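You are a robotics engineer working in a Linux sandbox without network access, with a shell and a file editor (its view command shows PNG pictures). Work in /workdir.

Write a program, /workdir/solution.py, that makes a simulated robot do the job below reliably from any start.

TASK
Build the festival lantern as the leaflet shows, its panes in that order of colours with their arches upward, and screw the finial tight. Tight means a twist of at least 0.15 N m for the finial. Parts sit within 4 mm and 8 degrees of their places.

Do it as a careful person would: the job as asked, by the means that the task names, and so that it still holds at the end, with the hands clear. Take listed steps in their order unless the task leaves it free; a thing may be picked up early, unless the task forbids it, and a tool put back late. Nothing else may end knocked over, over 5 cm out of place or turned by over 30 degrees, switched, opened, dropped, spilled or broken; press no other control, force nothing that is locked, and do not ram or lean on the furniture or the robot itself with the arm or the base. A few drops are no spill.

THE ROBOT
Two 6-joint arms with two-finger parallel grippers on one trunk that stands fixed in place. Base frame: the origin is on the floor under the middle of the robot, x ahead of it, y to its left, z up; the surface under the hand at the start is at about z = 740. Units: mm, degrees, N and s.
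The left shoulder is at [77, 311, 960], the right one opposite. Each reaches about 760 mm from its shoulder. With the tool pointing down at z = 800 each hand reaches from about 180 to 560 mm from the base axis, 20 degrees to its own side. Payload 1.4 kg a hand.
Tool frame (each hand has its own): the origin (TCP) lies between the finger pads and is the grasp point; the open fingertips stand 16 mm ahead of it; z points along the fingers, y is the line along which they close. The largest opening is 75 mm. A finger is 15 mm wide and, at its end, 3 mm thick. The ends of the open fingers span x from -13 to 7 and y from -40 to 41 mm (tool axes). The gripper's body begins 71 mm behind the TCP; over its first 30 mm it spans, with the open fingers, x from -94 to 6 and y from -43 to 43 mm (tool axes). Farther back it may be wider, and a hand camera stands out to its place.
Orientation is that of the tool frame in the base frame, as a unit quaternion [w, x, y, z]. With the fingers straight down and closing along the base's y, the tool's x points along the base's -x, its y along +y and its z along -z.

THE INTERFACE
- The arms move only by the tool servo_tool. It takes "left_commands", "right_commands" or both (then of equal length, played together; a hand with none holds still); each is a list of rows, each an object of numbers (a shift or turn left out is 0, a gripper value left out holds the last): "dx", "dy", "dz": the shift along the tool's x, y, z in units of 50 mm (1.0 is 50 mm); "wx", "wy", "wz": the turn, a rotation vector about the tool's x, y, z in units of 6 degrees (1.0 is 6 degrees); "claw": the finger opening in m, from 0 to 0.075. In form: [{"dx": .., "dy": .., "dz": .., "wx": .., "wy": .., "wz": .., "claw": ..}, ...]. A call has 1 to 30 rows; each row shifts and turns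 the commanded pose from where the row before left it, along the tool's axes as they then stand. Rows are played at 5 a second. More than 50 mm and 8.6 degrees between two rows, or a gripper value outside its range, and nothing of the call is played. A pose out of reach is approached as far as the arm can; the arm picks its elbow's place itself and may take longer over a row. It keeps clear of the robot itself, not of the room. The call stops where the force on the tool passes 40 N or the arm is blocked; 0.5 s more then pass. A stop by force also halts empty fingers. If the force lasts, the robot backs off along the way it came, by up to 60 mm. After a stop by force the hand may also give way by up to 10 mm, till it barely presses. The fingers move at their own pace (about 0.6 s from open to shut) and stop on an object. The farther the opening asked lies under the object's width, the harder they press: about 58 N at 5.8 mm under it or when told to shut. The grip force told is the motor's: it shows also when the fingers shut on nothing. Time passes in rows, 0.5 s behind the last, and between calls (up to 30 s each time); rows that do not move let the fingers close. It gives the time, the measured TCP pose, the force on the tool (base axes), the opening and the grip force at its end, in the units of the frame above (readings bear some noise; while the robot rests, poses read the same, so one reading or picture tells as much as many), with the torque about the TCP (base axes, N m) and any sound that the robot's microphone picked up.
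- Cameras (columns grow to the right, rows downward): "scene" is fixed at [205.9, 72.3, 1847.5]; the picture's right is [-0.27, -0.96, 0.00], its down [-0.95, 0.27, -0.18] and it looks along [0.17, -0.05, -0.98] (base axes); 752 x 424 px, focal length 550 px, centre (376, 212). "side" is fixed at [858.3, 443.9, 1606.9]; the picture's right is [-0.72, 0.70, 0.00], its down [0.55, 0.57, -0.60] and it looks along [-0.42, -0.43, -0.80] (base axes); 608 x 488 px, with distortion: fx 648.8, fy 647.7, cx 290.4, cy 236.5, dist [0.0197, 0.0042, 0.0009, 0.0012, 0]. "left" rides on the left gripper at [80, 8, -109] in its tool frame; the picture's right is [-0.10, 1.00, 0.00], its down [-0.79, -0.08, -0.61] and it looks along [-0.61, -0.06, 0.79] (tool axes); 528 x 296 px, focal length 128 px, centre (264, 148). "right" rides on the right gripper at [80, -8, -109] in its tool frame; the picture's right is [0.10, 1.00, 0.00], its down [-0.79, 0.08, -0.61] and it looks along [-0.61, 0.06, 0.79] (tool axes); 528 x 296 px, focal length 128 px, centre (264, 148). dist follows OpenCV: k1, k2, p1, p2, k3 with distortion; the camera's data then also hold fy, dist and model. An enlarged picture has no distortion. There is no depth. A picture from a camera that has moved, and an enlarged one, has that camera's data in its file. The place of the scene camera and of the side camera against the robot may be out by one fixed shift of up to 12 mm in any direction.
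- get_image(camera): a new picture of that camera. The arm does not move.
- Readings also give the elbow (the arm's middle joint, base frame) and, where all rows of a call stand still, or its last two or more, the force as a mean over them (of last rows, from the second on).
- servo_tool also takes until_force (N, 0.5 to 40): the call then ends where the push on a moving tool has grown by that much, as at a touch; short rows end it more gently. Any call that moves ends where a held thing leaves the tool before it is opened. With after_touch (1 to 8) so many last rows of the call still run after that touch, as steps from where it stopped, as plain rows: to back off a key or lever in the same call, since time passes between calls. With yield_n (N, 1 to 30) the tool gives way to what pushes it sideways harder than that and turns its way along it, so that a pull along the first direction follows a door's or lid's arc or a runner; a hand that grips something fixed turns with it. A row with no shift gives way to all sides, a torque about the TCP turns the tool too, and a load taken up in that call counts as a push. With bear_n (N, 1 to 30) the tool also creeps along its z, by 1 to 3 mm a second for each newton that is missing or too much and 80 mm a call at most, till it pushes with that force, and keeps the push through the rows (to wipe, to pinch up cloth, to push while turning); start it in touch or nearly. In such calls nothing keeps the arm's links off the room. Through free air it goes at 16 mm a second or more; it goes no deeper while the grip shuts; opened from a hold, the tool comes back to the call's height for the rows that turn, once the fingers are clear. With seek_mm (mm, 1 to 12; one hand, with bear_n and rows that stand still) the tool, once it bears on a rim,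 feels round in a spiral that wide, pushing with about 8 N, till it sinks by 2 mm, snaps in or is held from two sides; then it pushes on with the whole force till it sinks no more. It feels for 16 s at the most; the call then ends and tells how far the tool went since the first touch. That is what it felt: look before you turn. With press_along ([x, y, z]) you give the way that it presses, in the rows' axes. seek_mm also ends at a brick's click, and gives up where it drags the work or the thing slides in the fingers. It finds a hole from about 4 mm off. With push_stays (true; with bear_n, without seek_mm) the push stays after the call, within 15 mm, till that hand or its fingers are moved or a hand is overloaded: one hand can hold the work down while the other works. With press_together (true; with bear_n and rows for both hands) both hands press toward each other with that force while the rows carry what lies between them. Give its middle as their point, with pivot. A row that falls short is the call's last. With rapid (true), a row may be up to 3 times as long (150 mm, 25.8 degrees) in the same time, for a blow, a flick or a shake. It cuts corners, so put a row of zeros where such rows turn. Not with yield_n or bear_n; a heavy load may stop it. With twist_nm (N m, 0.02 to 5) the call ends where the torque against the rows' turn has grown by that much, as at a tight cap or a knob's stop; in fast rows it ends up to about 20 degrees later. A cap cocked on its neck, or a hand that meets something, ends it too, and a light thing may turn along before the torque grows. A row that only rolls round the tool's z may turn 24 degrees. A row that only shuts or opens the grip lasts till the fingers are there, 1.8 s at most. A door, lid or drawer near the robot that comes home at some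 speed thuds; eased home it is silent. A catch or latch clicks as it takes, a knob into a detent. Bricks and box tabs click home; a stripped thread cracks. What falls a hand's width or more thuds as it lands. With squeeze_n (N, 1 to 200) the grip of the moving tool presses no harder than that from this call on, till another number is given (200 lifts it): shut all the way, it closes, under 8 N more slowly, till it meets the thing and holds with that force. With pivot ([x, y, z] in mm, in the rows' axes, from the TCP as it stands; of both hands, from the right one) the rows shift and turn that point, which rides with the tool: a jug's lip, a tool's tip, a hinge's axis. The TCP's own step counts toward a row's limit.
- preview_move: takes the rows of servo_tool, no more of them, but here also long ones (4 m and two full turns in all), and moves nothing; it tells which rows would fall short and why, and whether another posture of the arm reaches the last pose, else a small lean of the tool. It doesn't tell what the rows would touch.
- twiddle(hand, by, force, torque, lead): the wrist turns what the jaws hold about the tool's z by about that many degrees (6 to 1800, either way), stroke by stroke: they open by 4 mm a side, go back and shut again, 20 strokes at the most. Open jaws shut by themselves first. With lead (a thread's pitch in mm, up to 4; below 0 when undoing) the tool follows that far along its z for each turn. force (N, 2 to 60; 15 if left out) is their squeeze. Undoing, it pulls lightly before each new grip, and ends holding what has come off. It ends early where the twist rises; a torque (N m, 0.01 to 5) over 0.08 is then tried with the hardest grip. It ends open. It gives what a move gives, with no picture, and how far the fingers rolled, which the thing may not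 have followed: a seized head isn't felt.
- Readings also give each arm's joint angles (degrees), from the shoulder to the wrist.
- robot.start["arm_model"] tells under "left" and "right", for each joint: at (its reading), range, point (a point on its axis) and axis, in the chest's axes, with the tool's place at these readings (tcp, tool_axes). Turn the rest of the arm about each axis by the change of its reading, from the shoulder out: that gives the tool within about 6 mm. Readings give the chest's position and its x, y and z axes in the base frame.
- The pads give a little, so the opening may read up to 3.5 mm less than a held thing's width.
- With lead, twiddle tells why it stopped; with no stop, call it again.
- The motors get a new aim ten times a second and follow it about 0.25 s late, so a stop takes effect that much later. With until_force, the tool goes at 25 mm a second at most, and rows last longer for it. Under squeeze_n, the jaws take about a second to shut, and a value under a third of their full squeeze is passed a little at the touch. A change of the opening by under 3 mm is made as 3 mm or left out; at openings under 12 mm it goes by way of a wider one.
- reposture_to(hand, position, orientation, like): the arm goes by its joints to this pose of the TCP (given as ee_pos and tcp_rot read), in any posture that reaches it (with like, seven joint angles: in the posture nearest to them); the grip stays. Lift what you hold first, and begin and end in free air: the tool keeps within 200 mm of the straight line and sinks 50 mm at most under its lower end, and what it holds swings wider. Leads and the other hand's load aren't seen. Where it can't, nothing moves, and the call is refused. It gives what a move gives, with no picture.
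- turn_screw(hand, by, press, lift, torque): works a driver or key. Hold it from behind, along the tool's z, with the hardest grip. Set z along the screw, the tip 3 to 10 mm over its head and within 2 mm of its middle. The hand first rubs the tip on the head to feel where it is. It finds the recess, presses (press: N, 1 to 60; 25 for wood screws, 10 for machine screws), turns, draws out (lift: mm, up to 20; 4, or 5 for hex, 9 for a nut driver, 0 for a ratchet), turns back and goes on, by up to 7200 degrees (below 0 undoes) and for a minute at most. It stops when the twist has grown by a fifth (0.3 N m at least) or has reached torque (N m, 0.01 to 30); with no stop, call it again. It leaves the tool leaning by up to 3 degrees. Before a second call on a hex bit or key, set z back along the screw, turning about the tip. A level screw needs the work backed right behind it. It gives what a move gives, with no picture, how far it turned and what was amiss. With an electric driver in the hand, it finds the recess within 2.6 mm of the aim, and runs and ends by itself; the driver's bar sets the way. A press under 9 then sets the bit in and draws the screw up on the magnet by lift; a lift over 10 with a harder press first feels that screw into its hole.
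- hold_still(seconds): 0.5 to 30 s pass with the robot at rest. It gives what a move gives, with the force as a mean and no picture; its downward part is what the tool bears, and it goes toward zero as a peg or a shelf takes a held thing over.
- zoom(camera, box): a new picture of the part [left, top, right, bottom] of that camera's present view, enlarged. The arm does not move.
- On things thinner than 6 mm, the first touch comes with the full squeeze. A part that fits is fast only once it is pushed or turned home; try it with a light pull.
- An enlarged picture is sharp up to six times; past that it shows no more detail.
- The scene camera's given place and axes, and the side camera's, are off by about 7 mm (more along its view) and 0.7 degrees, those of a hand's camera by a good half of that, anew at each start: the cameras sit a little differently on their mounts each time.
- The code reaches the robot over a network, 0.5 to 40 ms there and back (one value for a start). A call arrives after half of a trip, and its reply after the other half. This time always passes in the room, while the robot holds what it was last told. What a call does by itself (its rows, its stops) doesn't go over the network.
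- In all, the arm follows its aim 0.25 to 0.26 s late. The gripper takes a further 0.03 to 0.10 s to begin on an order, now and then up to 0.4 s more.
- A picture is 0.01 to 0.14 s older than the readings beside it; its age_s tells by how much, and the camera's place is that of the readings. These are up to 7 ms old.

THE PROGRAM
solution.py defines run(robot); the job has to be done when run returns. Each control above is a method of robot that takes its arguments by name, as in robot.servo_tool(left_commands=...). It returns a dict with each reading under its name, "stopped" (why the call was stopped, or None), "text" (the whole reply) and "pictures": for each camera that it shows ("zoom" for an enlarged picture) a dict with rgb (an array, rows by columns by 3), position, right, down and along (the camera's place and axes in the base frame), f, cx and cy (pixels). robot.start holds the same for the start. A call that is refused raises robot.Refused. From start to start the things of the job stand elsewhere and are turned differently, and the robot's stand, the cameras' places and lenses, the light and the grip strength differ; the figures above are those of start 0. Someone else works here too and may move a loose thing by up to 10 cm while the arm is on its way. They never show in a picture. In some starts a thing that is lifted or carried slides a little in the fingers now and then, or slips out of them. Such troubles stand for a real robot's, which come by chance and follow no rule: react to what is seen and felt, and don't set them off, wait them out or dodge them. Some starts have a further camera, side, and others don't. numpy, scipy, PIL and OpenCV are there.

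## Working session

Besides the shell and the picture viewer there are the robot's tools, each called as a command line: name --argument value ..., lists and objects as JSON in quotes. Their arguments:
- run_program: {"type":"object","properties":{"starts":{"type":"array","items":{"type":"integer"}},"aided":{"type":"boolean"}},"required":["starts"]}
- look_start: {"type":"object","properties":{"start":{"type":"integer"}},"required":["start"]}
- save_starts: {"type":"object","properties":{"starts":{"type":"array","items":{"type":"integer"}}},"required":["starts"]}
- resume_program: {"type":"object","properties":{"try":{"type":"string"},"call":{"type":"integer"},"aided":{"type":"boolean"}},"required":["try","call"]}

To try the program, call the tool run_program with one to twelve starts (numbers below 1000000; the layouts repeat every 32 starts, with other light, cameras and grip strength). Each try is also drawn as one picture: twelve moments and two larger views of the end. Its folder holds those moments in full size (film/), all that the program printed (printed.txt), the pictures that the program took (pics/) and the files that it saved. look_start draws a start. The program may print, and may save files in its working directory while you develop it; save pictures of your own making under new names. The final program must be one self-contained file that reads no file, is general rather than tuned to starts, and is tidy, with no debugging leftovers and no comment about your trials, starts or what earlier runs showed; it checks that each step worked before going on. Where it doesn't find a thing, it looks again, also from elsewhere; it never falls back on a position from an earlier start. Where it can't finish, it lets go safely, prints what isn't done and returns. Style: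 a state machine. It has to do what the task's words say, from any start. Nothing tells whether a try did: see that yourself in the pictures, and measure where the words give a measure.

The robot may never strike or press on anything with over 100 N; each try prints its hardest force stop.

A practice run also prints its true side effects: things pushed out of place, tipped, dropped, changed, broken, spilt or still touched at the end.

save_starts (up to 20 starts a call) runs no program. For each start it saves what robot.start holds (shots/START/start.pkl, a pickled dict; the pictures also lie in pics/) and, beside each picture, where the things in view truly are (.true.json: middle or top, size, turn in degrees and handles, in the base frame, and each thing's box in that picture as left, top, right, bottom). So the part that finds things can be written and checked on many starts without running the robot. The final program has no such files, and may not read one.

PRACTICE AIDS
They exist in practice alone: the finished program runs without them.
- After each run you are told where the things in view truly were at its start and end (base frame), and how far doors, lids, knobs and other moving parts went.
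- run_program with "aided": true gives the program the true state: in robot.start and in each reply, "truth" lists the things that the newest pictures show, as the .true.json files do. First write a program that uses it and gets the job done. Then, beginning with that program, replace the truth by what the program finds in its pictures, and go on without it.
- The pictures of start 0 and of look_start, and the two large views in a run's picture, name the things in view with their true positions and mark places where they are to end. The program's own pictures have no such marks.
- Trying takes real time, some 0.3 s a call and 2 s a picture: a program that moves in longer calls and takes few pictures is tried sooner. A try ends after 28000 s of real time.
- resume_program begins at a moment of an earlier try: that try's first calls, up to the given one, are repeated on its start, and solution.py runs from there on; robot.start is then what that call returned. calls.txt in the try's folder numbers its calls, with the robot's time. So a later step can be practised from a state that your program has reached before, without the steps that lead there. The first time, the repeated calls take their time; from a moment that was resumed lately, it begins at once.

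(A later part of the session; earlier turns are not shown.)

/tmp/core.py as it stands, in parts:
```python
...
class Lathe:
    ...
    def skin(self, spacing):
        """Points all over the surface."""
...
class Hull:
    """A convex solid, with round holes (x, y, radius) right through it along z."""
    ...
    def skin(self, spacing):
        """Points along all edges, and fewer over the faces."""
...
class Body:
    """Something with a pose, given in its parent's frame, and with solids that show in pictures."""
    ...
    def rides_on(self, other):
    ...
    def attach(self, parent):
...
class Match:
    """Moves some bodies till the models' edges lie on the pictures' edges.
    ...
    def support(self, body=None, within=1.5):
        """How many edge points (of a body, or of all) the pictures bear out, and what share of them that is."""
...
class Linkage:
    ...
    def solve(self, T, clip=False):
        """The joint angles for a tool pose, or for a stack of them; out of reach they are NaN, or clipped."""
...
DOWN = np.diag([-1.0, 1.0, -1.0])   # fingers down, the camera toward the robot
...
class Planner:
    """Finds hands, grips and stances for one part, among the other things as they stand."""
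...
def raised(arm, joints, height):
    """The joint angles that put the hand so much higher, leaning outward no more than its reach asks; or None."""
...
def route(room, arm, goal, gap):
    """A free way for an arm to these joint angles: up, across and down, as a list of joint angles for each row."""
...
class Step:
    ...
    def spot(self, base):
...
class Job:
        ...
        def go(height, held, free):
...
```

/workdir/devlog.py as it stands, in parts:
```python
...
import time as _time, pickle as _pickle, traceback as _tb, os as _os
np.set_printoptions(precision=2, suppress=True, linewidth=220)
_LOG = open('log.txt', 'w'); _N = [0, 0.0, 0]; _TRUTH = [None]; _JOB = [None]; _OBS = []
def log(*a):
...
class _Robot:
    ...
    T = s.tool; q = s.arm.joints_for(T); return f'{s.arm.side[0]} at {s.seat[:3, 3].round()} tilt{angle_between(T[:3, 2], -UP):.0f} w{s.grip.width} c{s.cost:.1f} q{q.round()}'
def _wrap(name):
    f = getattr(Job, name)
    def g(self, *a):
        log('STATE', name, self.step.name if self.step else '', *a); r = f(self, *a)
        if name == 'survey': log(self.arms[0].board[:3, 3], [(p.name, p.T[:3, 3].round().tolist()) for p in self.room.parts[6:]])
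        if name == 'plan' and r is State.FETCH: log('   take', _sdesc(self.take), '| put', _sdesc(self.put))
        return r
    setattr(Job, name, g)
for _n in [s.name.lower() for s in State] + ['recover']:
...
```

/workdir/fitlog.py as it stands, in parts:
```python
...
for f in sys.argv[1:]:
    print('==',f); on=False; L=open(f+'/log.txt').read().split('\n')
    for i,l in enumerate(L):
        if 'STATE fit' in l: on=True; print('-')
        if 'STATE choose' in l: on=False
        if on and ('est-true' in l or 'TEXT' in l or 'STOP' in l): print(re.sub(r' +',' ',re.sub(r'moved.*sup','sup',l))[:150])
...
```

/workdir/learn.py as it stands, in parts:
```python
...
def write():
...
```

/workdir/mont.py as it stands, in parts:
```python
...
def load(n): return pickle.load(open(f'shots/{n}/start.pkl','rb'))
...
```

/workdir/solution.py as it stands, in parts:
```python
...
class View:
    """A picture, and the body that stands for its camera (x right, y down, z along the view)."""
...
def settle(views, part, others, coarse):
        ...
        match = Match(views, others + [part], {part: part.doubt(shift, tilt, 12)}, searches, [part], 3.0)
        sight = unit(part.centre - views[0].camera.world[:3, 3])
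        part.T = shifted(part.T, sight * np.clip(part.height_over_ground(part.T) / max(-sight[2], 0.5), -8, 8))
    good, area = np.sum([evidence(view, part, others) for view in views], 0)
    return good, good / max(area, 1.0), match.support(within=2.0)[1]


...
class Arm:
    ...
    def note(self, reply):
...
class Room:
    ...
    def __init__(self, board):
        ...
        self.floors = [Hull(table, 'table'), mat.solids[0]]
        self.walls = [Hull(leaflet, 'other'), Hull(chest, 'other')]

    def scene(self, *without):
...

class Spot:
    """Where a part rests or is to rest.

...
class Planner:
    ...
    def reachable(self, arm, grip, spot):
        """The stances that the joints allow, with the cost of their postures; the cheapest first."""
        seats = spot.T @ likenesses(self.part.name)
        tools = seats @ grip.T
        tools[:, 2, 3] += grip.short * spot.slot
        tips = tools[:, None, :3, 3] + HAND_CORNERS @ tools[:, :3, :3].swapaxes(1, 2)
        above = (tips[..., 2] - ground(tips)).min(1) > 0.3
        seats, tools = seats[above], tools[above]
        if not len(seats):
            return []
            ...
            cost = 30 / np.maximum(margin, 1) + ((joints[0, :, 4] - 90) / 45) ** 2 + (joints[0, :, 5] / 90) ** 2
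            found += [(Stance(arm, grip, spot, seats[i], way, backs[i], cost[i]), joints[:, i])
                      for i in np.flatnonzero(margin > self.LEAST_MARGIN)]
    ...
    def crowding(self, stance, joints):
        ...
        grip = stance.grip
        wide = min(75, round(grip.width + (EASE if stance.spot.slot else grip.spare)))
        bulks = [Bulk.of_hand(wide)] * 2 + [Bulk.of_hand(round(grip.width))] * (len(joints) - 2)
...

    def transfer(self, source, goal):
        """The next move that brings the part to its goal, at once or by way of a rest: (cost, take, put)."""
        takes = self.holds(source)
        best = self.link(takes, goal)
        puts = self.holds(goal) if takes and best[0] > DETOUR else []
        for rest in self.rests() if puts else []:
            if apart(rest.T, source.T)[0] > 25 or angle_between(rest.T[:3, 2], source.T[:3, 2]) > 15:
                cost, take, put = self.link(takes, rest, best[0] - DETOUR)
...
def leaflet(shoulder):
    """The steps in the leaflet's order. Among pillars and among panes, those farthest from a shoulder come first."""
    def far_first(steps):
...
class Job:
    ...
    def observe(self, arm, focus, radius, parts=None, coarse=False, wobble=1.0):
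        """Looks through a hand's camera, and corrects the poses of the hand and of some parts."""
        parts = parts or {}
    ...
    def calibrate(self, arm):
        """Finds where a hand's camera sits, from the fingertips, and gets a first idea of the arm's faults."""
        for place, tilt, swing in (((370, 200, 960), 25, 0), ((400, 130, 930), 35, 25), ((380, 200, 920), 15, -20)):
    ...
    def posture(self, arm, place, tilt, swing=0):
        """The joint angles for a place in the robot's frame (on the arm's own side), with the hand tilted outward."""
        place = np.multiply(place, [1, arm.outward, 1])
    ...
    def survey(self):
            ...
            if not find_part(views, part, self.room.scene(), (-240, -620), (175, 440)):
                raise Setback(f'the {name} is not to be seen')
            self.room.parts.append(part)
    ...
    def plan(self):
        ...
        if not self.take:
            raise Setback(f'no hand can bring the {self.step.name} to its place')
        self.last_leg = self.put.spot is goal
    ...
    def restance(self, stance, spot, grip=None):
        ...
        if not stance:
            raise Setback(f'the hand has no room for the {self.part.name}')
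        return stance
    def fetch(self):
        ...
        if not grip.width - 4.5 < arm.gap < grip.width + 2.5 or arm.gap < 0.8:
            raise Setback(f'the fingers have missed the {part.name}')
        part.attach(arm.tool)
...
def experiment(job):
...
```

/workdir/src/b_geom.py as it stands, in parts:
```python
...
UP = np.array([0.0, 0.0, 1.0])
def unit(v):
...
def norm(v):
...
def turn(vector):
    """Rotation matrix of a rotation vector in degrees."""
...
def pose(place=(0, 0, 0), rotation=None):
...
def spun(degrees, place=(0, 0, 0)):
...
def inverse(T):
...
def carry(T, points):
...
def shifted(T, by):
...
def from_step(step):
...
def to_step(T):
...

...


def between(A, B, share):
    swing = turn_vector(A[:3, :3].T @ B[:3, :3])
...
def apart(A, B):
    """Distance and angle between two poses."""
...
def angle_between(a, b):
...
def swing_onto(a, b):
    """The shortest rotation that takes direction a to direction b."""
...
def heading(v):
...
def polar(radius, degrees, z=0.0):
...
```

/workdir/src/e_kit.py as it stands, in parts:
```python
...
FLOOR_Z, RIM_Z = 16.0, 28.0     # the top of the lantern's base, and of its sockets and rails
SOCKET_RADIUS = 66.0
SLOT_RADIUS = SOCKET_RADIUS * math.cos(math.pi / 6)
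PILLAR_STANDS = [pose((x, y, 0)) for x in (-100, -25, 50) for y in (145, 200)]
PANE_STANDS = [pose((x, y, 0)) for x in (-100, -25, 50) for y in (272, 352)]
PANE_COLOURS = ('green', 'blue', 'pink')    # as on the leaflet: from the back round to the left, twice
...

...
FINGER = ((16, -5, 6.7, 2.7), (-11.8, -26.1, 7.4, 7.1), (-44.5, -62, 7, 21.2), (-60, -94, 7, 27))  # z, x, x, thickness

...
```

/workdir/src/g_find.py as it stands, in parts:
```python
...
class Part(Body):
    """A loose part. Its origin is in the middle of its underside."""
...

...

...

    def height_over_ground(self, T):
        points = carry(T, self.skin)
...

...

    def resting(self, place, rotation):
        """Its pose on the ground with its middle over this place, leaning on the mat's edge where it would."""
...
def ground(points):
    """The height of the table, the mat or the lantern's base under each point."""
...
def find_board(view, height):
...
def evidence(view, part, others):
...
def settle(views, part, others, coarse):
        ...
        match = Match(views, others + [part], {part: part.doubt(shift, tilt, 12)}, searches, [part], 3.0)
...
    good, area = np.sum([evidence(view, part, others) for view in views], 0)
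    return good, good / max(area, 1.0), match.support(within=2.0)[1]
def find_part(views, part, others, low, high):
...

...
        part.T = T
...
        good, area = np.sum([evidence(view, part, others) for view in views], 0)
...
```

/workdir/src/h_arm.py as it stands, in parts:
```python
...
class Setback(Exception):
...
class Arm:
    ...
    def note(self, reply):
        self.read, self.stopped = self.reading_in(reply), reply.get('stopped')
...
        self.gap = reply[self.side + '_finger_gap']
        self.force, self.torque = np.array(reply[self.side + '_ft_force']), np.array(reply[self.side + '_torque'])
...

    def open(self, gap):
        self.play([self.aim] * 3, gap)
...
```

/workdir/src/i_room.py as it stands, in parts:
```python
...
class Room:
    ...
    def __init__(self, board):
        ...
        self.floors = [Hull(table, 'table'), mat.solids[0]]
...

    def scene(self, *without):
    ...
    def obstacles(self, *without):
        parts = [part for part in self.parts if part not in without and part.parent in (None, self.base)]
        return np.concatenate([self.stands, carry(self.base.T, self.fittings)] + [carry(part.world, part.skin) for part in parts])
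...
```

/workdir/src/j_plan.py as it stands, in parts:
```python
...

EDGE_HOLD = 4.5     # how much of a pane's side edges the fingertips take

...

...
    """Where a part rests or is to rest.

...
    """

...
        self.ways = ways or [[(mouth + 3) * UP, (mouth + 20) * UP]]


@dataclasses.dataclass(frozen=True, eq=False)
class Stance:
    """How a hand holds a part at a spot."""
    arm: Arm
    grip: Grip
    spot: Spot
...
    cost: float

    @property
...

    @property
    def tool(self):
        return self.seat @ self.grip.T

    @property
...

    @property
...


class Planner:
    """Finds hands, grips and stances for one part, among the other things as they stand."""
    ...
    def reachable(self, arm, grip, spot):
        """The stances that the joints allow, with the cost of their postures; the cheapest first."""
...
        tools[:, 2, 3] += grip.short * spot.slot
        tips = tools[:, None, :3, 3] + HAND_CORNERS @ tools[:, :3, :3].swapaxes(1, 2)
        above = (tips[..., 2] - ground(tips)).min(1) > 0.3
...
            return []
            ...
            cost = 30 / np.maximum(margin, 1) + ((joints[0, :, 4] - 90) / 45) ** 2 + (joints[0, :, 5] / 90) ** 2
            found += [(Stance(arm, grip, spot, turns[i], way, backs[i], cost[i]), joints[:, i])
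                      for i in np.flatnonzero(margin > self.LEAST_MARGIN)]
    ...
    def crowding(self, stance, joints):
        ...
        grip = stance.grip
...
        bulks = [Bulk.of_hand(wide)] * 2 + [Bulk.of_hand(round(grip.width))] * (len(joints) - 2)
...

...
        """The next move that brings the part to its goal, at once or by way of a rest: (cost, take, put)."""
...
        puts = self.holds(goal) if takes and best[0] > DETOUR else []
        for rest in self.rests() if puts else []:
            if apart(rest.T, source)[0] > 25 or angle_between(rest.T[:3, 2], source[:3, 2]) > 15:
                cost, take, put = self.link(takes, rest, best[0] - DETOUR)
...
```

```bash
cd /workdir
python3 - <<'EOF'
import re
def sub(f,a,b,n=1):
    s=open(f).read(); assert a in s,(f,a); open(f,'w').write(s.replace(a,b,n))
sub('src/h_arm.py',"""        self.read, self.stopped = self.reading_in(reply), reply.get('stopped')
""","""        self.read, self.stopped = self.reading_in(reply), reply.get('stopped')
        if f'{self.side} hand out of reach' in reply.get('text', ''):
            self.stopped = self.stopped or 'out of reach'
""")
sub('src/i_room.py',"""        self.walls = [Hull(leaflet, 'other'), Hull(chest, 'other')]
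""","""        shoulders = [carry(inverse(board), [polar(67, angle, z) + [60, y, 0] for angle in range(0, 360, 30) for z in (600, 1000)])
                     for y in (-300, 300)]
        self.walls = [Hull(corners, 'other') for corners in [leaflet, chest] + shoulders]
""")
sub('src/b_geom.py',"""def between(A, B, share):""",'''def scatter(T, deviations):
    """The covariance of a body's pose whose steps have these deviations in a frame T of that body."""
    lever = np.kron(np.eye(2), T[:3, :3])
    lever[:3, 3:] = np.radians(np.cross(T[:3, 3], T[:3, :3].T).T)
    return lever @ np.diag(np.square(deviations)) @ lever.T


def between(A, B, share):''')
s=open('src/g_find.py').read()
a=s.index("    def doubt(self, shift"); b=s.index("    def height_over_ground")
s=s[:a]+'''    def doubt(self, shift, tilt, spin=None, about=None):
        """A covariance of its pose, for shifts along the world's axes and turns about its middle or another point."""
        frame = pose(self.middle if about is None else about, self.world[:3, :3].T)
        return scatter(frame, np.r_[np.broadcast_to(shift, 3), tilt, tilt, tilt if spin is None else spin])

    def doubt_in_hand(self, slide, pivot):
        """A covariance of its pose between two finger pads."""
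        return scatter(inverse(self.T) @ PADS, [slide, 0.3, slide, 0.5, pivot, 0.5])

'''+s[b:]
s=s.replace('''    def resting(self, place, rotation):''','''    def land(self, eye):
        """Shifts it along the line of sight till it rests on the ground, for pictures tell little of distance."""
        sight = unit(self.centre - eye)
        self.T = shifted(self.T, sight * np.clip(self.height_over_ground(self.T) / max(-sight[2], 0.5), -8, 8))

    def resting(self, place, rotation):''')
s=s.replace('''        sight = unit(part.centre - views[0].camera.world[:3, 3])
        part.T = shifted(part.T, sight * np.clip(part.height_over_ground(part.T) / max(-sight[2], 0.5), -8, 8))
''','''        part.land(views[0].camera.world[:3, 3])
''')
s+='''

def find_among(views, part, others, poses, doubt):
    """Matches a part to the views from each of some poses, and keeps the best. Tells whether that one is borne out."""
    best = (0.0, part.T)
    for T in poses:
        part.T = T
        match = Match(views, others + [part], {part: doubt()}, [18, 11, 7, 4], [part])
        good, area = np.sum([evidence(view, part, others) for view in views], 0)
        count, edges = match.support(within=2.0)
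        if good > 0.35 * area and edges > 0.45 and count > 10:
            best = max(best, (good / area * edges, part.T), key=lambda pair: pair[0])
    part.T = best[1]
    return best[0] > 0
'''
open('src/g_find.py','w').write(s)
sub('src/e_kit.py',"""FINGER = (""","""PADS = pose((0.8, 0, 12))   # where the fingers take things, in the tool's frame
FINGER = (""")
# planner: spots are bodies
s=open('src/j_plan.py').read()
a=s.index("class Spot:"); b=s.index("class Planner:")
s=s[:a]+'''class Spot(Body):
    """Where a part rests or is to rest.

    mouth is how far it goes into what takes it, and play how far it can lie off the middle there.
    Each way lists shifts by which it can come and go.
    """

    def __init__(self, T, mouth=0.0, play=0.3, parent=None, ways=None):
        super().__init__('spot', (), T, parent)
        self.mouth, self.play, self.slot = mouth, play, ways is not None
        self.ways = ways or [[(mouth + 3) * UP, (mouth + 20) * UP]]


@dataclasses.dataclass(frozen=True, eq=False)
class Stance:
    """How a hand holds a part at a spot."""
    arm: Arm
    grip: Grip
    spot: Spot
    likeness: np.ndarray    # how the part is turned on the spot
    way: list               # the shifts by which it comes and goes
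    back: np.ndarray        # the shift by which the open hand comes and goes
    cost: float

    @property
    def seat(self):
        return self.spot.world @ self.likeness

    @property
    def tool(self):
        return self.seat @ self.grip.T

    @property
    def short(self):
        return self.grip.short * self.spot.slot


'''+s[b:]
s=s.replace('''        seats = spot.T @ likenesses(self.part.name)
        tools = seats @ grip.T
''','''        turns = likenesses(self.part.name)
        tools = spot.world @ turns @ grip.T
''').replace('''        seats, tools = seats[above], tools[above]
        if not len(seats):''','''        turns, tools = turns[above], tools[above]
        if not len(turns):''').replace("Stance(arm, grip, spot, seats[i], way","Stance(arm, grip, spot, turns[i], way")
s=s.replace('''        wide = min(75, round(grip.width + (EASE if stance.spot.slot else grip.spare)))''','''        wide = round(stance.opening)''')
s=s.replace('''        return self.grip.short * self.spot.slot

''','''        return self.grip.short * self.spot.slot

    @property
    def opening(self):
        """How wide the fingers open there."""
        return min(75.0, self.grip.width + (EASE if self.short else self.grip.spare))

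''')
s=s.replace('''    def transfer(self, source, goal):
        """The next move that brings the part to its goal, at once or by way of a rest: (cost, take, put)."""
        takes = self.holds(source)
        best = self.link(takes, goal)
''','''    def transfer(self, takes, goal, direct=True):
        """The next move that brings the part to its goal, at once or by way of a rest: (cost, take, put)."""
        best = self.link(takes, goal) if direct else (np.inf, None, None)
        source = self.part.world
''').replace("apart(rest.T, source.T)[0] > 25 or angle_between(rest.T[:3, 2], source.T[:3, 2]) > 15","apart(rest.T, source)[0] > 25 or angle_between(rest.T[:3, 2], source[:3, 2]) > 15")
open('src/j_plan.py','w').write(s)
EOF
cat t_plan.py
```

```text
from dev import *
class Fake:
    def __init__(s,n): s.start=pickle.load(open(f'/workdir/shots/{n}/start.pkl','rb'))
def world(o,loose=()):
    r=Fake(0); arms=[Arm(r,s) for s in('left','right')]; B=pose([*o,749])
    for a in arms: a.board=B; a.locate()
    room=Room(B); room.parts=[Part('pillar',T.copy()) for T in PILLAR_STANDS]+[Part(c,T.copy()) for c,T in zip(['pink','blue','blue','green','green','pink'],PANE_STANDS)]+[Part(n,T) for n,T in loose]
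    return room,arms
def goals(arms):
    root=carry(arms[0].foot,arms[0].linkage.root); far=lambda g:-norm((g[1].T[:3,3]-root)[:2])
    G=[('holder',Spot(pose((0,0,16)),4.4)),('candle',Spot(pose((0,0,19)),13))]
    G+=sorted([('pillar',Spot(pose(polar(66,a,16)),12)) for a in range(30,360,60)],key=far)
    G+=sorted([(PANE_COLOURS[a//60%3],Spot(spun(a,polar(SLOT_RADIUS,a,16)),12,[[15*UP,polar(s*18,a,20)] for s in(1,-1)],True)) for a in range(0,360,60)],key=far)
    return G+[('ring',Spot(pose((0,0,106)),16)),('dome',Spot(pose((0,0,111)),7)),('bead',Spot(pose((0,0,179)),22)),('finial',Spot(pose((0,0,193.3)),8))]
def desc(s):
    T=s.tool; q=s.arm.joints_for(T); return f'{s.arm.side[0]} t{angle_between(T[:3,2],-UP):.0f} c{s.cost:.1f} m{s.arm.margin(q):.0f}'
def one(a):
    o,loose=a; room,arms=world(o,loose); out=[f'== {o}']; done=[]
    for name,goal in goals(arms):
        t=time.time()
        for leg in range(3):
            opts=[]
            for p in sorted([p for p in room.parts if p.name==name and p not in done],key=lambda p:p.T[0,3]+.1*p.T[1,3])[:2]:
                opts.append((*Planner(room,arms,p).transfer(Spot(p.T,12 if name in PANE_COLOURS+('pillar',) else 0),goal),p))
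            cost,take,put,p=min(opts,key=lambda x:x[0])
            if not take: out.append(f'{name} {goal.T[:2,3]} NONE {p.T[:3,3]} {p.T[:3,2]}'); break
            arm=take.arm; rr=''
            try:
                arm.joints=arm.joints_for(shifted(take.tool,take.way[-1])); arm.load=p; p.parent=arm.tool; p.T=inverse(take.grip.T)
                rr=len(route(room,arm,arm.joints_for(shifted(put.tool,put.way[-1])),take.grip.width))
            except Setback as e: rr='NO ROUTE'
            arm.load=None; p.parent=None; p.T=put.seat
            out.append(f'{name} {put.seat[:2,3].round()} {cost:.1f} w{take.grip.width} | {desc(take)} | {desc(put)} rows {rr} {time.time()-t:.1f}s'+('' if put.spot is goal else ' REST'))
            if put.spot is goal: break
        p.T=goal.T; done.append(p)
    return '\n'.join(out)
if __name__=='__main__':
    from multiprocessing import Pool
    S=pickle.load(open('s006.pkl','rb'))
    print('\n'.join(Pool(2).map(one,[(ORIGIN[n%32],S[n][2]) for n in map(int,sys.argv[1:])])))
```

```bash
cd /workdir && cp src/k_job.py v/k_job_old.py && cat > src/k_job.py <<'EOF'


# ---------------------------------------------------------------------------- the job

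class State(enum.Enum):
    SURVEY, CHOOSE, PLAN, FETCH, CARRY, FIT, RELEASE, CHECK, SCREW, RECOVER, SEARCH, FINISH, GIVE_UP, END = range(14)


@dataclasses.dataclass(eq=False)
class Step:
    """What the leaflet asks for at one spot, and the part that sits there."""
    name: str
    spot: Spot
    part: Part = None


def leaflet(room, shoulder):
    """The steps in the leaflet's order. Among pillars and among panes, those farthest from a shoulder come first."""
    def far_first(steps):
        return sorted(steps, key=lambda step: -norm(step.spot.T[:2, 3] - shoulder[:2]))

    base, kit = room.base, {part.name: part for part in room.parts}
    pillars = [Step('pillar', Spot(pose(polar(SOCKET_RADIUS, angle, FLOOR_Z)), 12, 0.2, base)) for angle in range(30, 360, 60)]
    panes = [Step(PANE_COLOURS[angle // 60 % 3], Spot(spun(angle, polar(SLOT_RADIUS, angle, FLOOR_Z)), 12, 0.4, base,
                                                      [[15 * UP, polar(aside, angle, 19)] for aside in (18, -18)]))
             for angle in range(0, 360, 60)]
    return [Step('holder', Spot(pose(FLOOR_Z * UP), 4.4, 0.5, base)),
            Step('candle', Spot(pose(3 * UP), 13, 0.5, kit['holder'])),
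            *far_first(pillars), *far_first(panes),
            Step('ring', Spot(pose(106 * UP), 16, 1.5, base)),
            Step('dome', Spot(pose(5 * UP), 7, 1.2, kit['ring'])),
            Step('bead', Spot(pose(68 * UP), 22, 0.4, kit['dome'])),
            Step('finial', Spot(pose(90 * UP), 0, 0.3, kit['dome']))]


class Job:
    LOOSE = ('dome', 'ring', 'candle', 'holder', 'bead', 'finial')
    PATIENCE = 9    # how many setbacks one step may have

    def __init__(self, robot):
        self.robot = robot
        self.arms = [Arm(robot, side) for side in ('left', 'right')]
        self.overhead = Eye(robot, 'scene')
        self.room = self.steps = self.step = self.part = self.arm = self.take = self.put = self.anchor = None
        self.setbacks = self.misfits = 0

    def run(self, state=State.SURVEY):
        while state is not State.END:
            try:
                state = getattr(self, state.name.lower())()
            except (Setback, self.robot.Refused) as setback:
                print(f'Setback: {setback}')
                self.setbacks += 1
                state = State.END if state is State.GIVE_UP else State.RECOVER if self.setbacks <= self.PATIENCE else State.GIVE_UP

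    # looking

    def observe(self, arm, focus, radius, parts=None, coarse=False, wobble=1.0):
        """Looks through a hand's camera, and corrects the poses of the hand and of some parts."""
        parts = parts or {}
        doubt = arm.doubt(wobble)
        scene = self.room.scene() + [arm.tool]
        marks = self.room.fixtures + [part for part in self.room.parts if part.steady and part not in parts]
        views = [arm.eye.look(), arm.eye.zoom(focus, radius)]
        pixels = math.sqrt(np.trace(doubt[:3, :3])) + 3 * math.sqrt(np.trace(doubt[3:, 3:]))
        Match(views[:1], scene, {arm.tool: doubt}, [each for each in (24, 16, 10, 6) if each < 3 * pixels] + [4], marks)
        if coarse:
            Match(views[1:], scene, parts, [20, 14, 9], list(parts), 4.0)
        base = self.room.base
        check = Match(views[:1], scene, {base: [1, 1, 0.01, 0.01, 0.01, 1]}, [4], [base])
        if check.support()[1] < 0.6:
            Match(views[:1], scene, {base: [15, 15, 0.01, 0.01, 0.01, 8]}, [24, 16, 10, 6, 4], [base])
        match = Match(views, scene, {arm.tool: doubt, base: [0.5, 0.5, 0.01, 0.01, 0.01, 0.3], **parts}, [7, 5, 4], marks + list(parts))
        arm.learn(arm.tool.T, match.doubt(arm.tool))
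        return views, match

    def calibrate(self, arm):
        """Finds where a hand's camera sits, from the fingertips, and gets a first idea of the arm's faults."""
        for place, tilt, swing in (((370, 200, 960), 25, 0), ((400, 130, 930), 35, 25), ((380, 200, 920), 15, -20)):
            self.travel(arm, self.posture(arm, place, tilt, swing), 50)
            if not arm.ready:
                self.observe(arm, arm.tool.T[:3, 3], 100)
                tips = Body('fingertips', arm.tool.solids[2::3], parent=arm.tool)
                view = arm.eye.zoom(carry(arm.tool.T, [-10, 0, 0]), 42)
                Match([view], self.room.scene() + [arm.tool], {arm.eye.body: [3.5, 3.5, 3.5, 0.35, 0.35, 0.35]},
                      [24, 16, 10, 6, 4], [tips], 3.0)
                arm.forget()
                arm.ready = True
            self.observe(arm, np.zeros(3), 110)

    def sight(self, part, shift):
        """Looks at a resting part that may be off by so much."""
        arm, eye = self.arm, self.arm.eye.body.world[:3, 3]
        if part.steady:
            doubt = part.doubt((0.25, 0.25, 0.1), 0.6, about=np.zeros(3))
        elif shift < 3 and abs(part.height_over_ground(part.T)) < 4:
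            doubt = part.doubt((shift, shift, 0.25), 0.15 if part.level() else 2 * shift, 2 * shift)
            part.land(eye)
        else:
            doubt = part.doubt((shift, shift, min(shift, 2)), 2 * shift, 2.5 * shift)
        _, match = self.observe(arm, part.centre, part.radius + 22 + 3 * shift, {part: doubt}, shift >= 3)
        if not match.shows(part):
            raise Setback(f'the {part.name} is not where it was')

    def watch(self, wobble=1.0):
        """Looks at the part in the hand, and at what it goes onto. Gives its shift from its seat."""
        arm, part, bearer = self.arm, self.part, self.put.spot.parent
        part.T = self.anchor
        parts = {part: part.doubt_in_hand(0.6, 0.8)}
        if isinstance(bearer, Part) and norm(part.world[:3, 3] - self.put.seat[:3, 3]) < 60:
            parts[bearer] = bearer.doubt((0.5, 0.5, 0.1), 0.1)
        _, match = self.observe(arm, part.world[:3, 3], max(40, 0.8 * part.radius + 15), parts, wobble=wobble)
        if not match.shows(part) or part.slide_from(self.anchor) > 1.2:
            views = [arm.eye.zoom(part.centre, part.radius + 25)]
            poses = [PADS @ from_step([x, 0, z, 0, angle, 0]) @ inverse(PADS) @ self.anchor
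                     for x, z in ((0, 0), (0, 6)) for angle in (0, -9, 9, -18, 18, -28, 28, -40, 40)]
            if not find_among(views, part, self.room.scene(part) + [arm.tool], poses, lambda: part.doubt_in_hand(4, 6)):
                part.T = self.anchor
                raise Setback(f'the {part.name} is not to be seen in the hand')
            slide, self.anchor = part.slide_from(self.anchor), part.T
            if slide > 5:
                raise Setback(f'the {part.name} has slid in the fingers')
        return part.world[:3, 3] - self.put.seat[:3, 3]

    def overview(self):
        for arm in self.arms:
            self.park(arm)
        self.overhead.look()
        return [self.overhead.zoom((-40, y, 20), 225) for y in (230, -60, -350)]

    # moving

    def posture(self, arm, place, tilt, swing=0):
        """The joint angles for a place in the robot's frame (on the arm's own side), with the hand tilted outward."""
        place = np.multiply(place, [1, arm.outward, 1])
        rotation = turn([0, 0, heading(place - arm.linkage.root) - swing * arm.outward]) @ DOWN @ turn([0, -tilt, 0])
        return arm.linkage.solve(pose(place, rotation)) + arm.faults[:6]

    def travel(self, arm, joints, gap=None):
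        arm.follow(route(self.room, arm, joints, arm.gap if gap is None else max(gap, arm.gap)), gap)

    def park(self, arm):
        joints = self.posture(arm, (190, 500, 1000), 0)
        if np.abs(joints - arm.joints).max() > 6:
            self.travel(arm, joints)

    def employ(self, arm):
        """Makes an arm the one that works."""
        for other in self.arms:
            if other is not arm:
                self.park(other)
        self.arm = arm
        if not arm.ready:
            self.calibrate(arm)

    def bring(self, shift, free=True):
        """Moves the held part to a shift from its seat. The hand turns only where that is worth it."""
        arm, goal = self.arm, shifted(self.put.seat, shift)
        if not free or apart(goal, self.part.world)[1] < 0.8:
            arm.glide(shifted(arm.tool.T, (goal - self.part.world)[:3, 3]), 4, free)
        else:
            arm.glide(goal @ inverse(self.part.T), 4, free)

    def steer(self, shift, within):
        """Brings the held part to a shift from its seat, and corrects it by sight."""
        for _ in range(7):
            self.bring(shift)
            off = self.watch(2) - shift
            if norm(off[:2]) < within and abs(off[2]) < 2:
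                break

    def restance(self, stance, spot, grip=None):
        stance = Planner(self.room, self.arms, self.part).stance(stance.arm, grip or stance.grip, spot)
        if not stance:
            raise Setback(f'the hand has no room for the {self.part.name}')
        return stance

    def source(self, part):
        """The spot that a part is taken from."""
        spot = self.step.spot
        if norm(part.world[:3, 3] - spot.world[:3, 3]) < spot.mouth + 5:
            return Spot(part.world, spot.mouth, ways=spot.ways if spot.slot else None)
        return Spot(part.world, 12 if part.name in PANE_COLOURS + ('pillar',) else 0)

    def holding(self):
        """The grip as it truly is."""
        return dataclasses.replace(self.put.grip, T=inverse(self.part.T))

    # the states

    def survey(self):
        eye, seen = self.overhead, self.overhead.body.T
        eye.body.T = inverse(find_board(eye.look(), 749)) @ seen
        self.settle_board(seen)
        views = self.overview()
        Match([eye.wide], self.room.scene(), {eye.body: [25, 25, 25, 1.5, 1.5, 1.5]}, [14, 8, 5])
        Match(views, self.room.scene(), {eye.body: [10, 10, 10, 0.6, 0.6, 0.6]}, [6, 4])
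        self.settle_board(seen)
        for T in PANE_STANDS:
            panes = [Part(colour, T, True) for colour in PANE_COLOURS]
            self.room.parts.append(max(panes, key=lambda pane: evidence(views[0], pane, self.room.fixtures)[0]))
        for name in self.LOOSE:
            part = Part(name)
            if not find_part(views, part, self.room.scene(), (-240, -620), (175, 440)):
                raise Setback(f'the {name} is not to be seen')
            self.room.parts.append(part)
        self.steps = leaflet(self.room, carry(self.arms[0].foot, self.arms[0].linkage.root))
        return State.CHOOSE

    def settle_board(self, seen):
        board = seen @ inverse(self.overhead.body.T)
        board = spun(heading(board[:3, 0]), board[:3, 3])
        self.room = Room(board)
        self.room.parts = [Part('pillar', T, True) for T in PILLAR_STANDS]
        for arm in self.arms:
            arm.board = board
            arm.locate()

    def choose(self):
        step = next((step for step in self.steps if step.part is None), None)
        if step is not self.step:
            self.step, self.part, self.setbacks, self.misfits = step, None, 0, 0
        return State.PLAN if step else State.FINISH

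    def plan(self):
        goal = self.step.spot
        if self.arm and self.arm.load:
            held = dataclasses.replace(self.put, grip=self.holding(), cost=0.0)
            _, _, put = Planner(self.room, self.arms, self.part).transfer([held], goal, self.misfits < 2)
            if not put:
                raise Setback(f'the {self.part.name} cannot be put anywhere as it is held')
            self.put = put
            return State.CARRY
        used = [step.part for step in self.steps]
        parts = [self.part] if self.part else [part for part in self.room.parts if part.name == self.step.name and part not in used]
        best = (np.inf, None, None)
        for part in sorted(parts, key=lambda part: part.T[0, 3] + 0.1 * part.T[1, 3])[:2]:
            planner = Planner(self.room, self.arms, part)
            plan = planner.transfer(planner.holds(self.source(part)), goal)
            if plan[0] < best[0] - 1:
                best, self.part = plan, part
        if not best[1]:
            raise Setback(f'no hand can bring the {self.step.name} to its place')
        _, self.take, self.put = best
        self.misfits = 0
        return State.FETCH

    def fetch(self):
        arm, part, grip = self.take.arm, self.part, self.take.grip
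        self.employ(arm)
        near = arm.joints_for(shifted(self.take.tool, self.take.back))
        above = raised(arm, near, 40)
        self.travel(arm, near if above is None else above, self.take.opening)
        self.sight(part, 5)
        self.sight(part, 2) if not part.steady else None
        take = self.take = self.restance(self.take, self.source(part))
        self.travel(arm, arm.joints_for(shifted(take.tool, take.back)))
        hold = take.likeness @ grip.T
        self.sight(part, 1.5)
        for _ in range(6):
            arm.glide(part.world @ hold)
            self.sight(part, 1)
            off = to_step(inverse(part.world @ hold) @ arm.tool.T)
            if abs(off[1]) < 0.8 and norm(off[:3]) < (1.1 if grip.short else 1.8):
                break
        arm.shut(grip.squeeze)
        if not arm.grips(grip.width):
            arm.open(take.opening)
            arm.glide(shifted(arm.tool.T, take.back))
            raise Setback(f'the fingers have missed the {part.name}')
        nominal = inverse(PADS) @ inverse(hold)
        part.attach(arm.tool)
        slide = to_step(inverse(PADS) @ part.T @ inverse(nominal)) * [1, 0, 1, 0, 1, 0]
        self.anchor = part.T = PADS @ from_step(slide) @ nominal @ take.likeness
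        arm.load, part.steady = part, False
        start = arm.tool.T
        for shift in take.way:
            arm.glide(shifted(start, shift), 5, shift is take.way[-1])
        self.watch()
        return State.CARRY

    def carry(self):
        put = self.put = self.restance(self.put, self.put.spot, self.holding())
        self.travel(self.arm, self.arm.joints_for(shifted(put.tool, put.way[-1])))
        self.watch()
        return State.FIT

    def fit(self):
        put, mouth = self.put, self.put.spot.mouth
        if put.spot.slot:
            self.steer(put.way[-1], 1.0)
        trial = max(mouth - 4, put.short)
        for aside in (0, 0, 1.2, -1.2, 2.2, -2.2) if mouth else (0,):
            sight = unit((self.part.world - self.arm.eye.body.world)[:3, 3] * [1, 1, 0])
            self.steer(put.way[0] + aside * sight, 0.9 if put.spot.parent or mouth else 3)
            if not mouth:
                break
            self.bring(trial * UP + aside * sight, False)
            if self.watch(2)[2] < (trial + mouth) / 2:
                break
        else:
            self.misfits += 1
            raise Setback(f'the {self.part.name} does not go in')
        if not put.short:
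            self.bring(-1.8 * UP, False)
            if self.watch(2)[2] > 2.5:
                self.misfits += 1
                raise Setback(f'the {self.part.name} does not go home')
        return State.RELEASE

    def straighten(self):
        """Stands a seated pillar upright, for one that is let go leaning rocks and may jump from its socket."""
        arm, part = self.arm, self.part
        for _ in range(6):
            seat, held = self.put.seat[:3, 3], carry(part.world, 70 * UP)
            part.attach(None)
            part.T = pose(seat, swing_onto(part.T[:3, 2], held - seat) @ part.T[:3, :3])
            self.observe(arm, part.centre, part.radius + 10, {part: part.doubt((0.25, 0.25, 0.15), 2, 0.1, np.zeros(3))}, wobble=2)
            lean = part.T[:3, 2] * [1, 1, 0]
            part.attach(arm.tool)
            if norm(lean) < math.radians(0.75):
                break
            arm.glide(shifted(arm.tool.T, -70 * lean - 1.8 * UP), 4, False)

    def release(self):
        arm, part, put = self.arm, self.part, self.put
        if part.name == 'finial' and put.spot is self.step.spot:
            return State.SCREW
        if part.name == 'pillar' and put.spot.mouth:
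            self.straighten()
        arm.load = None
        part.attach(None)
        part.T = put.spot.world @ put.likeness
        arm.open(put.opening)
        arm.glide(shifted(arm.tool.T, put.back), 8)
        return State.CHECK

    def check(self):
        arm, part, put = self.arm, self.part, self.put
        if not put.spot.mouth:
            self.sight(part, 4)
            return State.PLAN
        _, match = self.observe(arm, part.centre, part.radius + 20, {part: part.doubt(2, 3)}, wobble=3)
        far, angle = apart(put.seat, part.T)[0], angle_between(put.seat[:3, 2], part.T[:3, 2])
        if not match.shows(part) or far > 3.5 + put.spot.play or angle > 4:
            raise Setback(f'the {part.name} does not sit in its place')
        part.T, play = put.seat, put.spot.play
        self.observe(arm, part.centre, part.radius + 20, {part: part.doubt((play, play, 0.1), 0.15, 1, np.zeros(3))})
        part.steady = True
        if put.spot is not self.step.spot:
            return State.PLAN
        part.attach(put.spot.parent)
        self.step.part = part
        return State.CHOOSE

    def screw(self):
        return State.END

    def recover(self):
        arm, part = self.arm, self.part
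        if not self.steps:
            return State.SURVEY
        if not arm or not part:
            return State.CHOOSE
        if arm.load and not arm.grips(self.put.grip.width):
            arm.load = None
            part.attach(None)
            part.T = part.resting(part.centre, part.T[:3, :3])
        elif arm.load:
            off = part.world[:3, 3] - self.put.seat[:3, 3]
            if norm(off[:2]) < 10 and off[2] < self.put.way[-1][2]:
                start = shifted(arm.tool.T, -off[2] * UP)
                for shift in self.put.way:
                    arm.glide(shifted(start, shift), 5, False)
            return State.PLAN
        return State.SEARCH

    def search(self):
        arm, part = self.arm, self.part
        others, last = self.room.scene(part), part.T
        part.steady = False
        views, _ = self.observe(arm, part.centre, part.radius + 35)
        poses = [pose(last[:3, 3] + up * UP, turn(polar(lean, angle)) @ last[:3, :3])
                 for up, lean in ((0, 0), (8, 0), (3, 9), (5, 18)) for angle in range(0, 360, 45 if lean else 360)]
        if find_among(views[1:], part, others + [arm.tool], poses, lambda: part.doubt(3, 6)):
            return State.PLAN
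        part.T = last
        if find_part(self.overview(), part, others, (-240, -620), (175, 440)):
            return State.PLAN
        raise Setback(f'the {part.name} is not to be seen')

    def finish(self):
        for arm in self.arms:
            self.park(arm)
        return State.END

    def give_up(self):
        print('Not done:', ', '.join(step.name for step in self.steps or [] if step.part is None))
        return State.END


def run(robot):
    Job(robot).run()
EOF
python3 - <<'EOF'
def sub(f,a,b,n=1):
    s=open(f).read(); assert a in s,(f,a); open(f,'w').write(s.replace(a,b,n))
sub('src/g_find.py',"""    def land(self, eye):""",'''    def slide_from(self, T):
        """How far its ends lie from where they would at another pose."""
        ends = [np.zeros(3), 2 * self.middle]
        return float(np.linalg.norm(carry(self.T, ends) - carry(T, ends), axis=1).max())

    def level(self):
        """Sets it exactly upright if it stands on even ground, and tells whether it does."""
        axis = self.T[:3, 2]
        even = abs(axis[2]) > 0.995 and np.ptp(ground(carry(self.T, self.skin[np.abs(self.skin[:, 2] - self.middle[2] * (1 - axis[2])) < 3]))) == 0
        if even:
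            rotation = swing_onto(axis, np.sign(axis[2]) * UP) @ self.T[:3, :3]
            self.T = pose(self.centre - rotation @ self.middle, rotation)
        return even

    def land(self, eye):''')
s=open('src/d_vision.py').read()
s+='''
    def shows(self, body):
        count, share = self.support(body)
        return count > 8 and share > 0.42
'''
open('src/d_vision.py','w').write(s)
sub('src/h_arm.py',"""    def open(self, gap):""",'''    def grips(self, width):
        return max(0.8, width - 4.5) < self.gap < width + 2.5

    def open(self, gap):''')
sub('src/i_room.py',"part not in without and part.parent in (None, self.base)]","part not in without and (part.parent is None or part.rides_on(self.base))]")
EOF
grep -n "nominal" src/k_job.py
```

```text
271:        nominal = inverse(PADS) @ inverse(hold)
273:        slide = to_step(inverse(PADS) @ part.T @ inverse(nominal)) * [1, 0, 1, 0, 1, 0]
274:        self.anchor = part.T = PADS @ from_step(slide) @ nominal @ take.likeness
```

```bash
cd /workdir && sed -i 's/ @ nominal @ take.likeness/ @ nominal/' src/k_job.py && python3 - <<'EOF'
s=open('devlog.py').read()
s=s.replace("""        log('STATE', name, self.step.name if self.step else '', *a); r = f(self, *a)
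""","""        log('STATE', name, self.step.name if self.step else '', *a)
        if name in ('choose', 'screw', 'recover', 'fit', 'fetch', 'inspect') and self.steps: _save(self, f'ck{_N[0]:04d}_{name}.pkl', name)
        try: r = f(self, *a)
        except Setback as e: log('SETBACK', name, e); raise
""")
s=s.replace("def _wrap(name):","""import io as _io, zlib as _zlib, base64 as _b64
View.__getstate__ = lambda s: {k: v for k, v in s.__dict__.items() if k not in ('rgb', 'smooth')}
Part.__getstate__ = lambda s: {k: v for k, v in s.__dict__.items() if k not in ('skin', 'solids')}
def _pset(s, d): Part.__init__(s, d['name']); s.__dict__.update(d)
Part.__setstate__ = _pset
class _P(_pickle.Pickler):
    def persistent_id(s, o):
        if isinstance(o, _Robot): return 'ROBOT'
        if isinstance(o, type) and globals().get(o.__name__) is o: return o.__name__
def _save(job, f, name):
    b = _io.BytesIO(); _P(b).dump((job, name, _N[:])); open(f, 'wb').write(_zlib.compress(b.getvalue()))
def _load(data, robot):
    u = type('U', (_pickle.Unpickler,), dict(persistent_load=lambda s, p: robot if p == 'ROBOT' else globals()[p]))(_io.BytesIO(_zlib.decompress(data)))
    return u.load()
def _wrap(name):""")
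a=s.index("def run(robot):")
s=s[:a]+'''def run(robot):
    if '_CK' in globals():
        job, name, n = _load(_b64.b64decode(_CK), _Robot(robot)); _JOB[0] = job; _N[:] = n; first = State[name.upper()]
        new = Job.__new__(Job)
        for a in job.arms:
            st = a.stopped; a.note(robot.start) if a.side + '_ee_pos' in robot.start else None
    else:
        job = _JOB[0] = Job(_Robot(robot)); job.O = None; t = robot.start.get('truth'); first = State.SURVEY
        if t:
            t = t['things'] if isinstance(t, dict) else t
            p = np.array([x['centre'] for x in t if 'pillar' in x['name']]); job.O = np.array([p[:, 0].min() + 100, p[:, 1].max() - 200, 749])
    try: experiment(job) if 'experiment' in globals() else job.run(first)
    except Exception: log(_tb.format_exc()); print(_tb.format_exc()[-300:])
    log('END cpu', _time.process_time()); _pickle.dump(_OBS, open('obs.pkl', 'wb'))
def print(*a, **k):
    if 'file' in k: return _print(*a, **k)
    log('PRINT', *a)
    if not str(a[0]).startswith('Setback'): _print(*a)
'''
s=s.replace("np.set_printoptions(precision=2","import builtins as _bi; _print = _bi.print\nnp.set_printoptions(precision=2",1)
open('devlog.py','w').write(s)
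EOF
cat > build.sh <<'EOF'
#!/bin/bash
# build.sh [extra files | checkpoint.pkl]: dev build ; build.sh final : final build
cd /workdir
if [ "$1" = final ]; then cat $(ls src/*.py | LC_ALL=C sort) > solution.py; else
cat $(ls src/*.py | LC_ALL=C sort) devlog.py > solution.py
for f in "$@"; do case $f in *.pkl) echo "_CK = '$(base64 -w0 $f)'" >> solution.py;; *) cat $f >> solution.py;; esac; done
fi
python3 -m py_compile solution.py && wc -l solution.py
EOF
cat > st.py <<'EOF'
# st.py RUN [start]: one line per step with setbacks
import sys,re,glob
for d in sorted(glob.glob(f'/workdir/runs/{sys.argv[1]}_*'+(sys.argv[2] if len(sys.argv)>2 else '')),key=lambda d:(len(d),d)):
    try: L=open(d+'/log.txt').read().split('\n')
    except Exception: continue
    out=[]; 
    for i,l in enumerate(L):
        c=l[1:5].strip()
        if 'STATE choose' in l: 
            m=l.split('choose')[1].strip(); out.append(m[:3]) if m else None
        elif 'SETBACK' in l: out.append(f'<{c} '+l.split('SETBACK ')[1].replace('the ','')[:70]+'>')
        elif 'STATE give_up' in l: out.append('GIVEUP')
        elif 'Traceback' in l: out.append('CRASH '+' / '.join(x.strip() for x in L[i:] if x and not x.startswith('['))[-260:])
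        elif 'TEXT' in l: out.append(f'({c} '+l.split('TEXT ')[1][:20]+')')
        elif 'STATE screw' in l: out.append('SCREW')
    print(d.split('/')[-1],L[-2][:13],' '.join(out)[:int(sys.argv[3]) if len(sys.argv)>3 else 1100])
EOF
./build.sh && python3 -c "
import solution" && rm -f log.txt
```

```text
1924 solution.py
```

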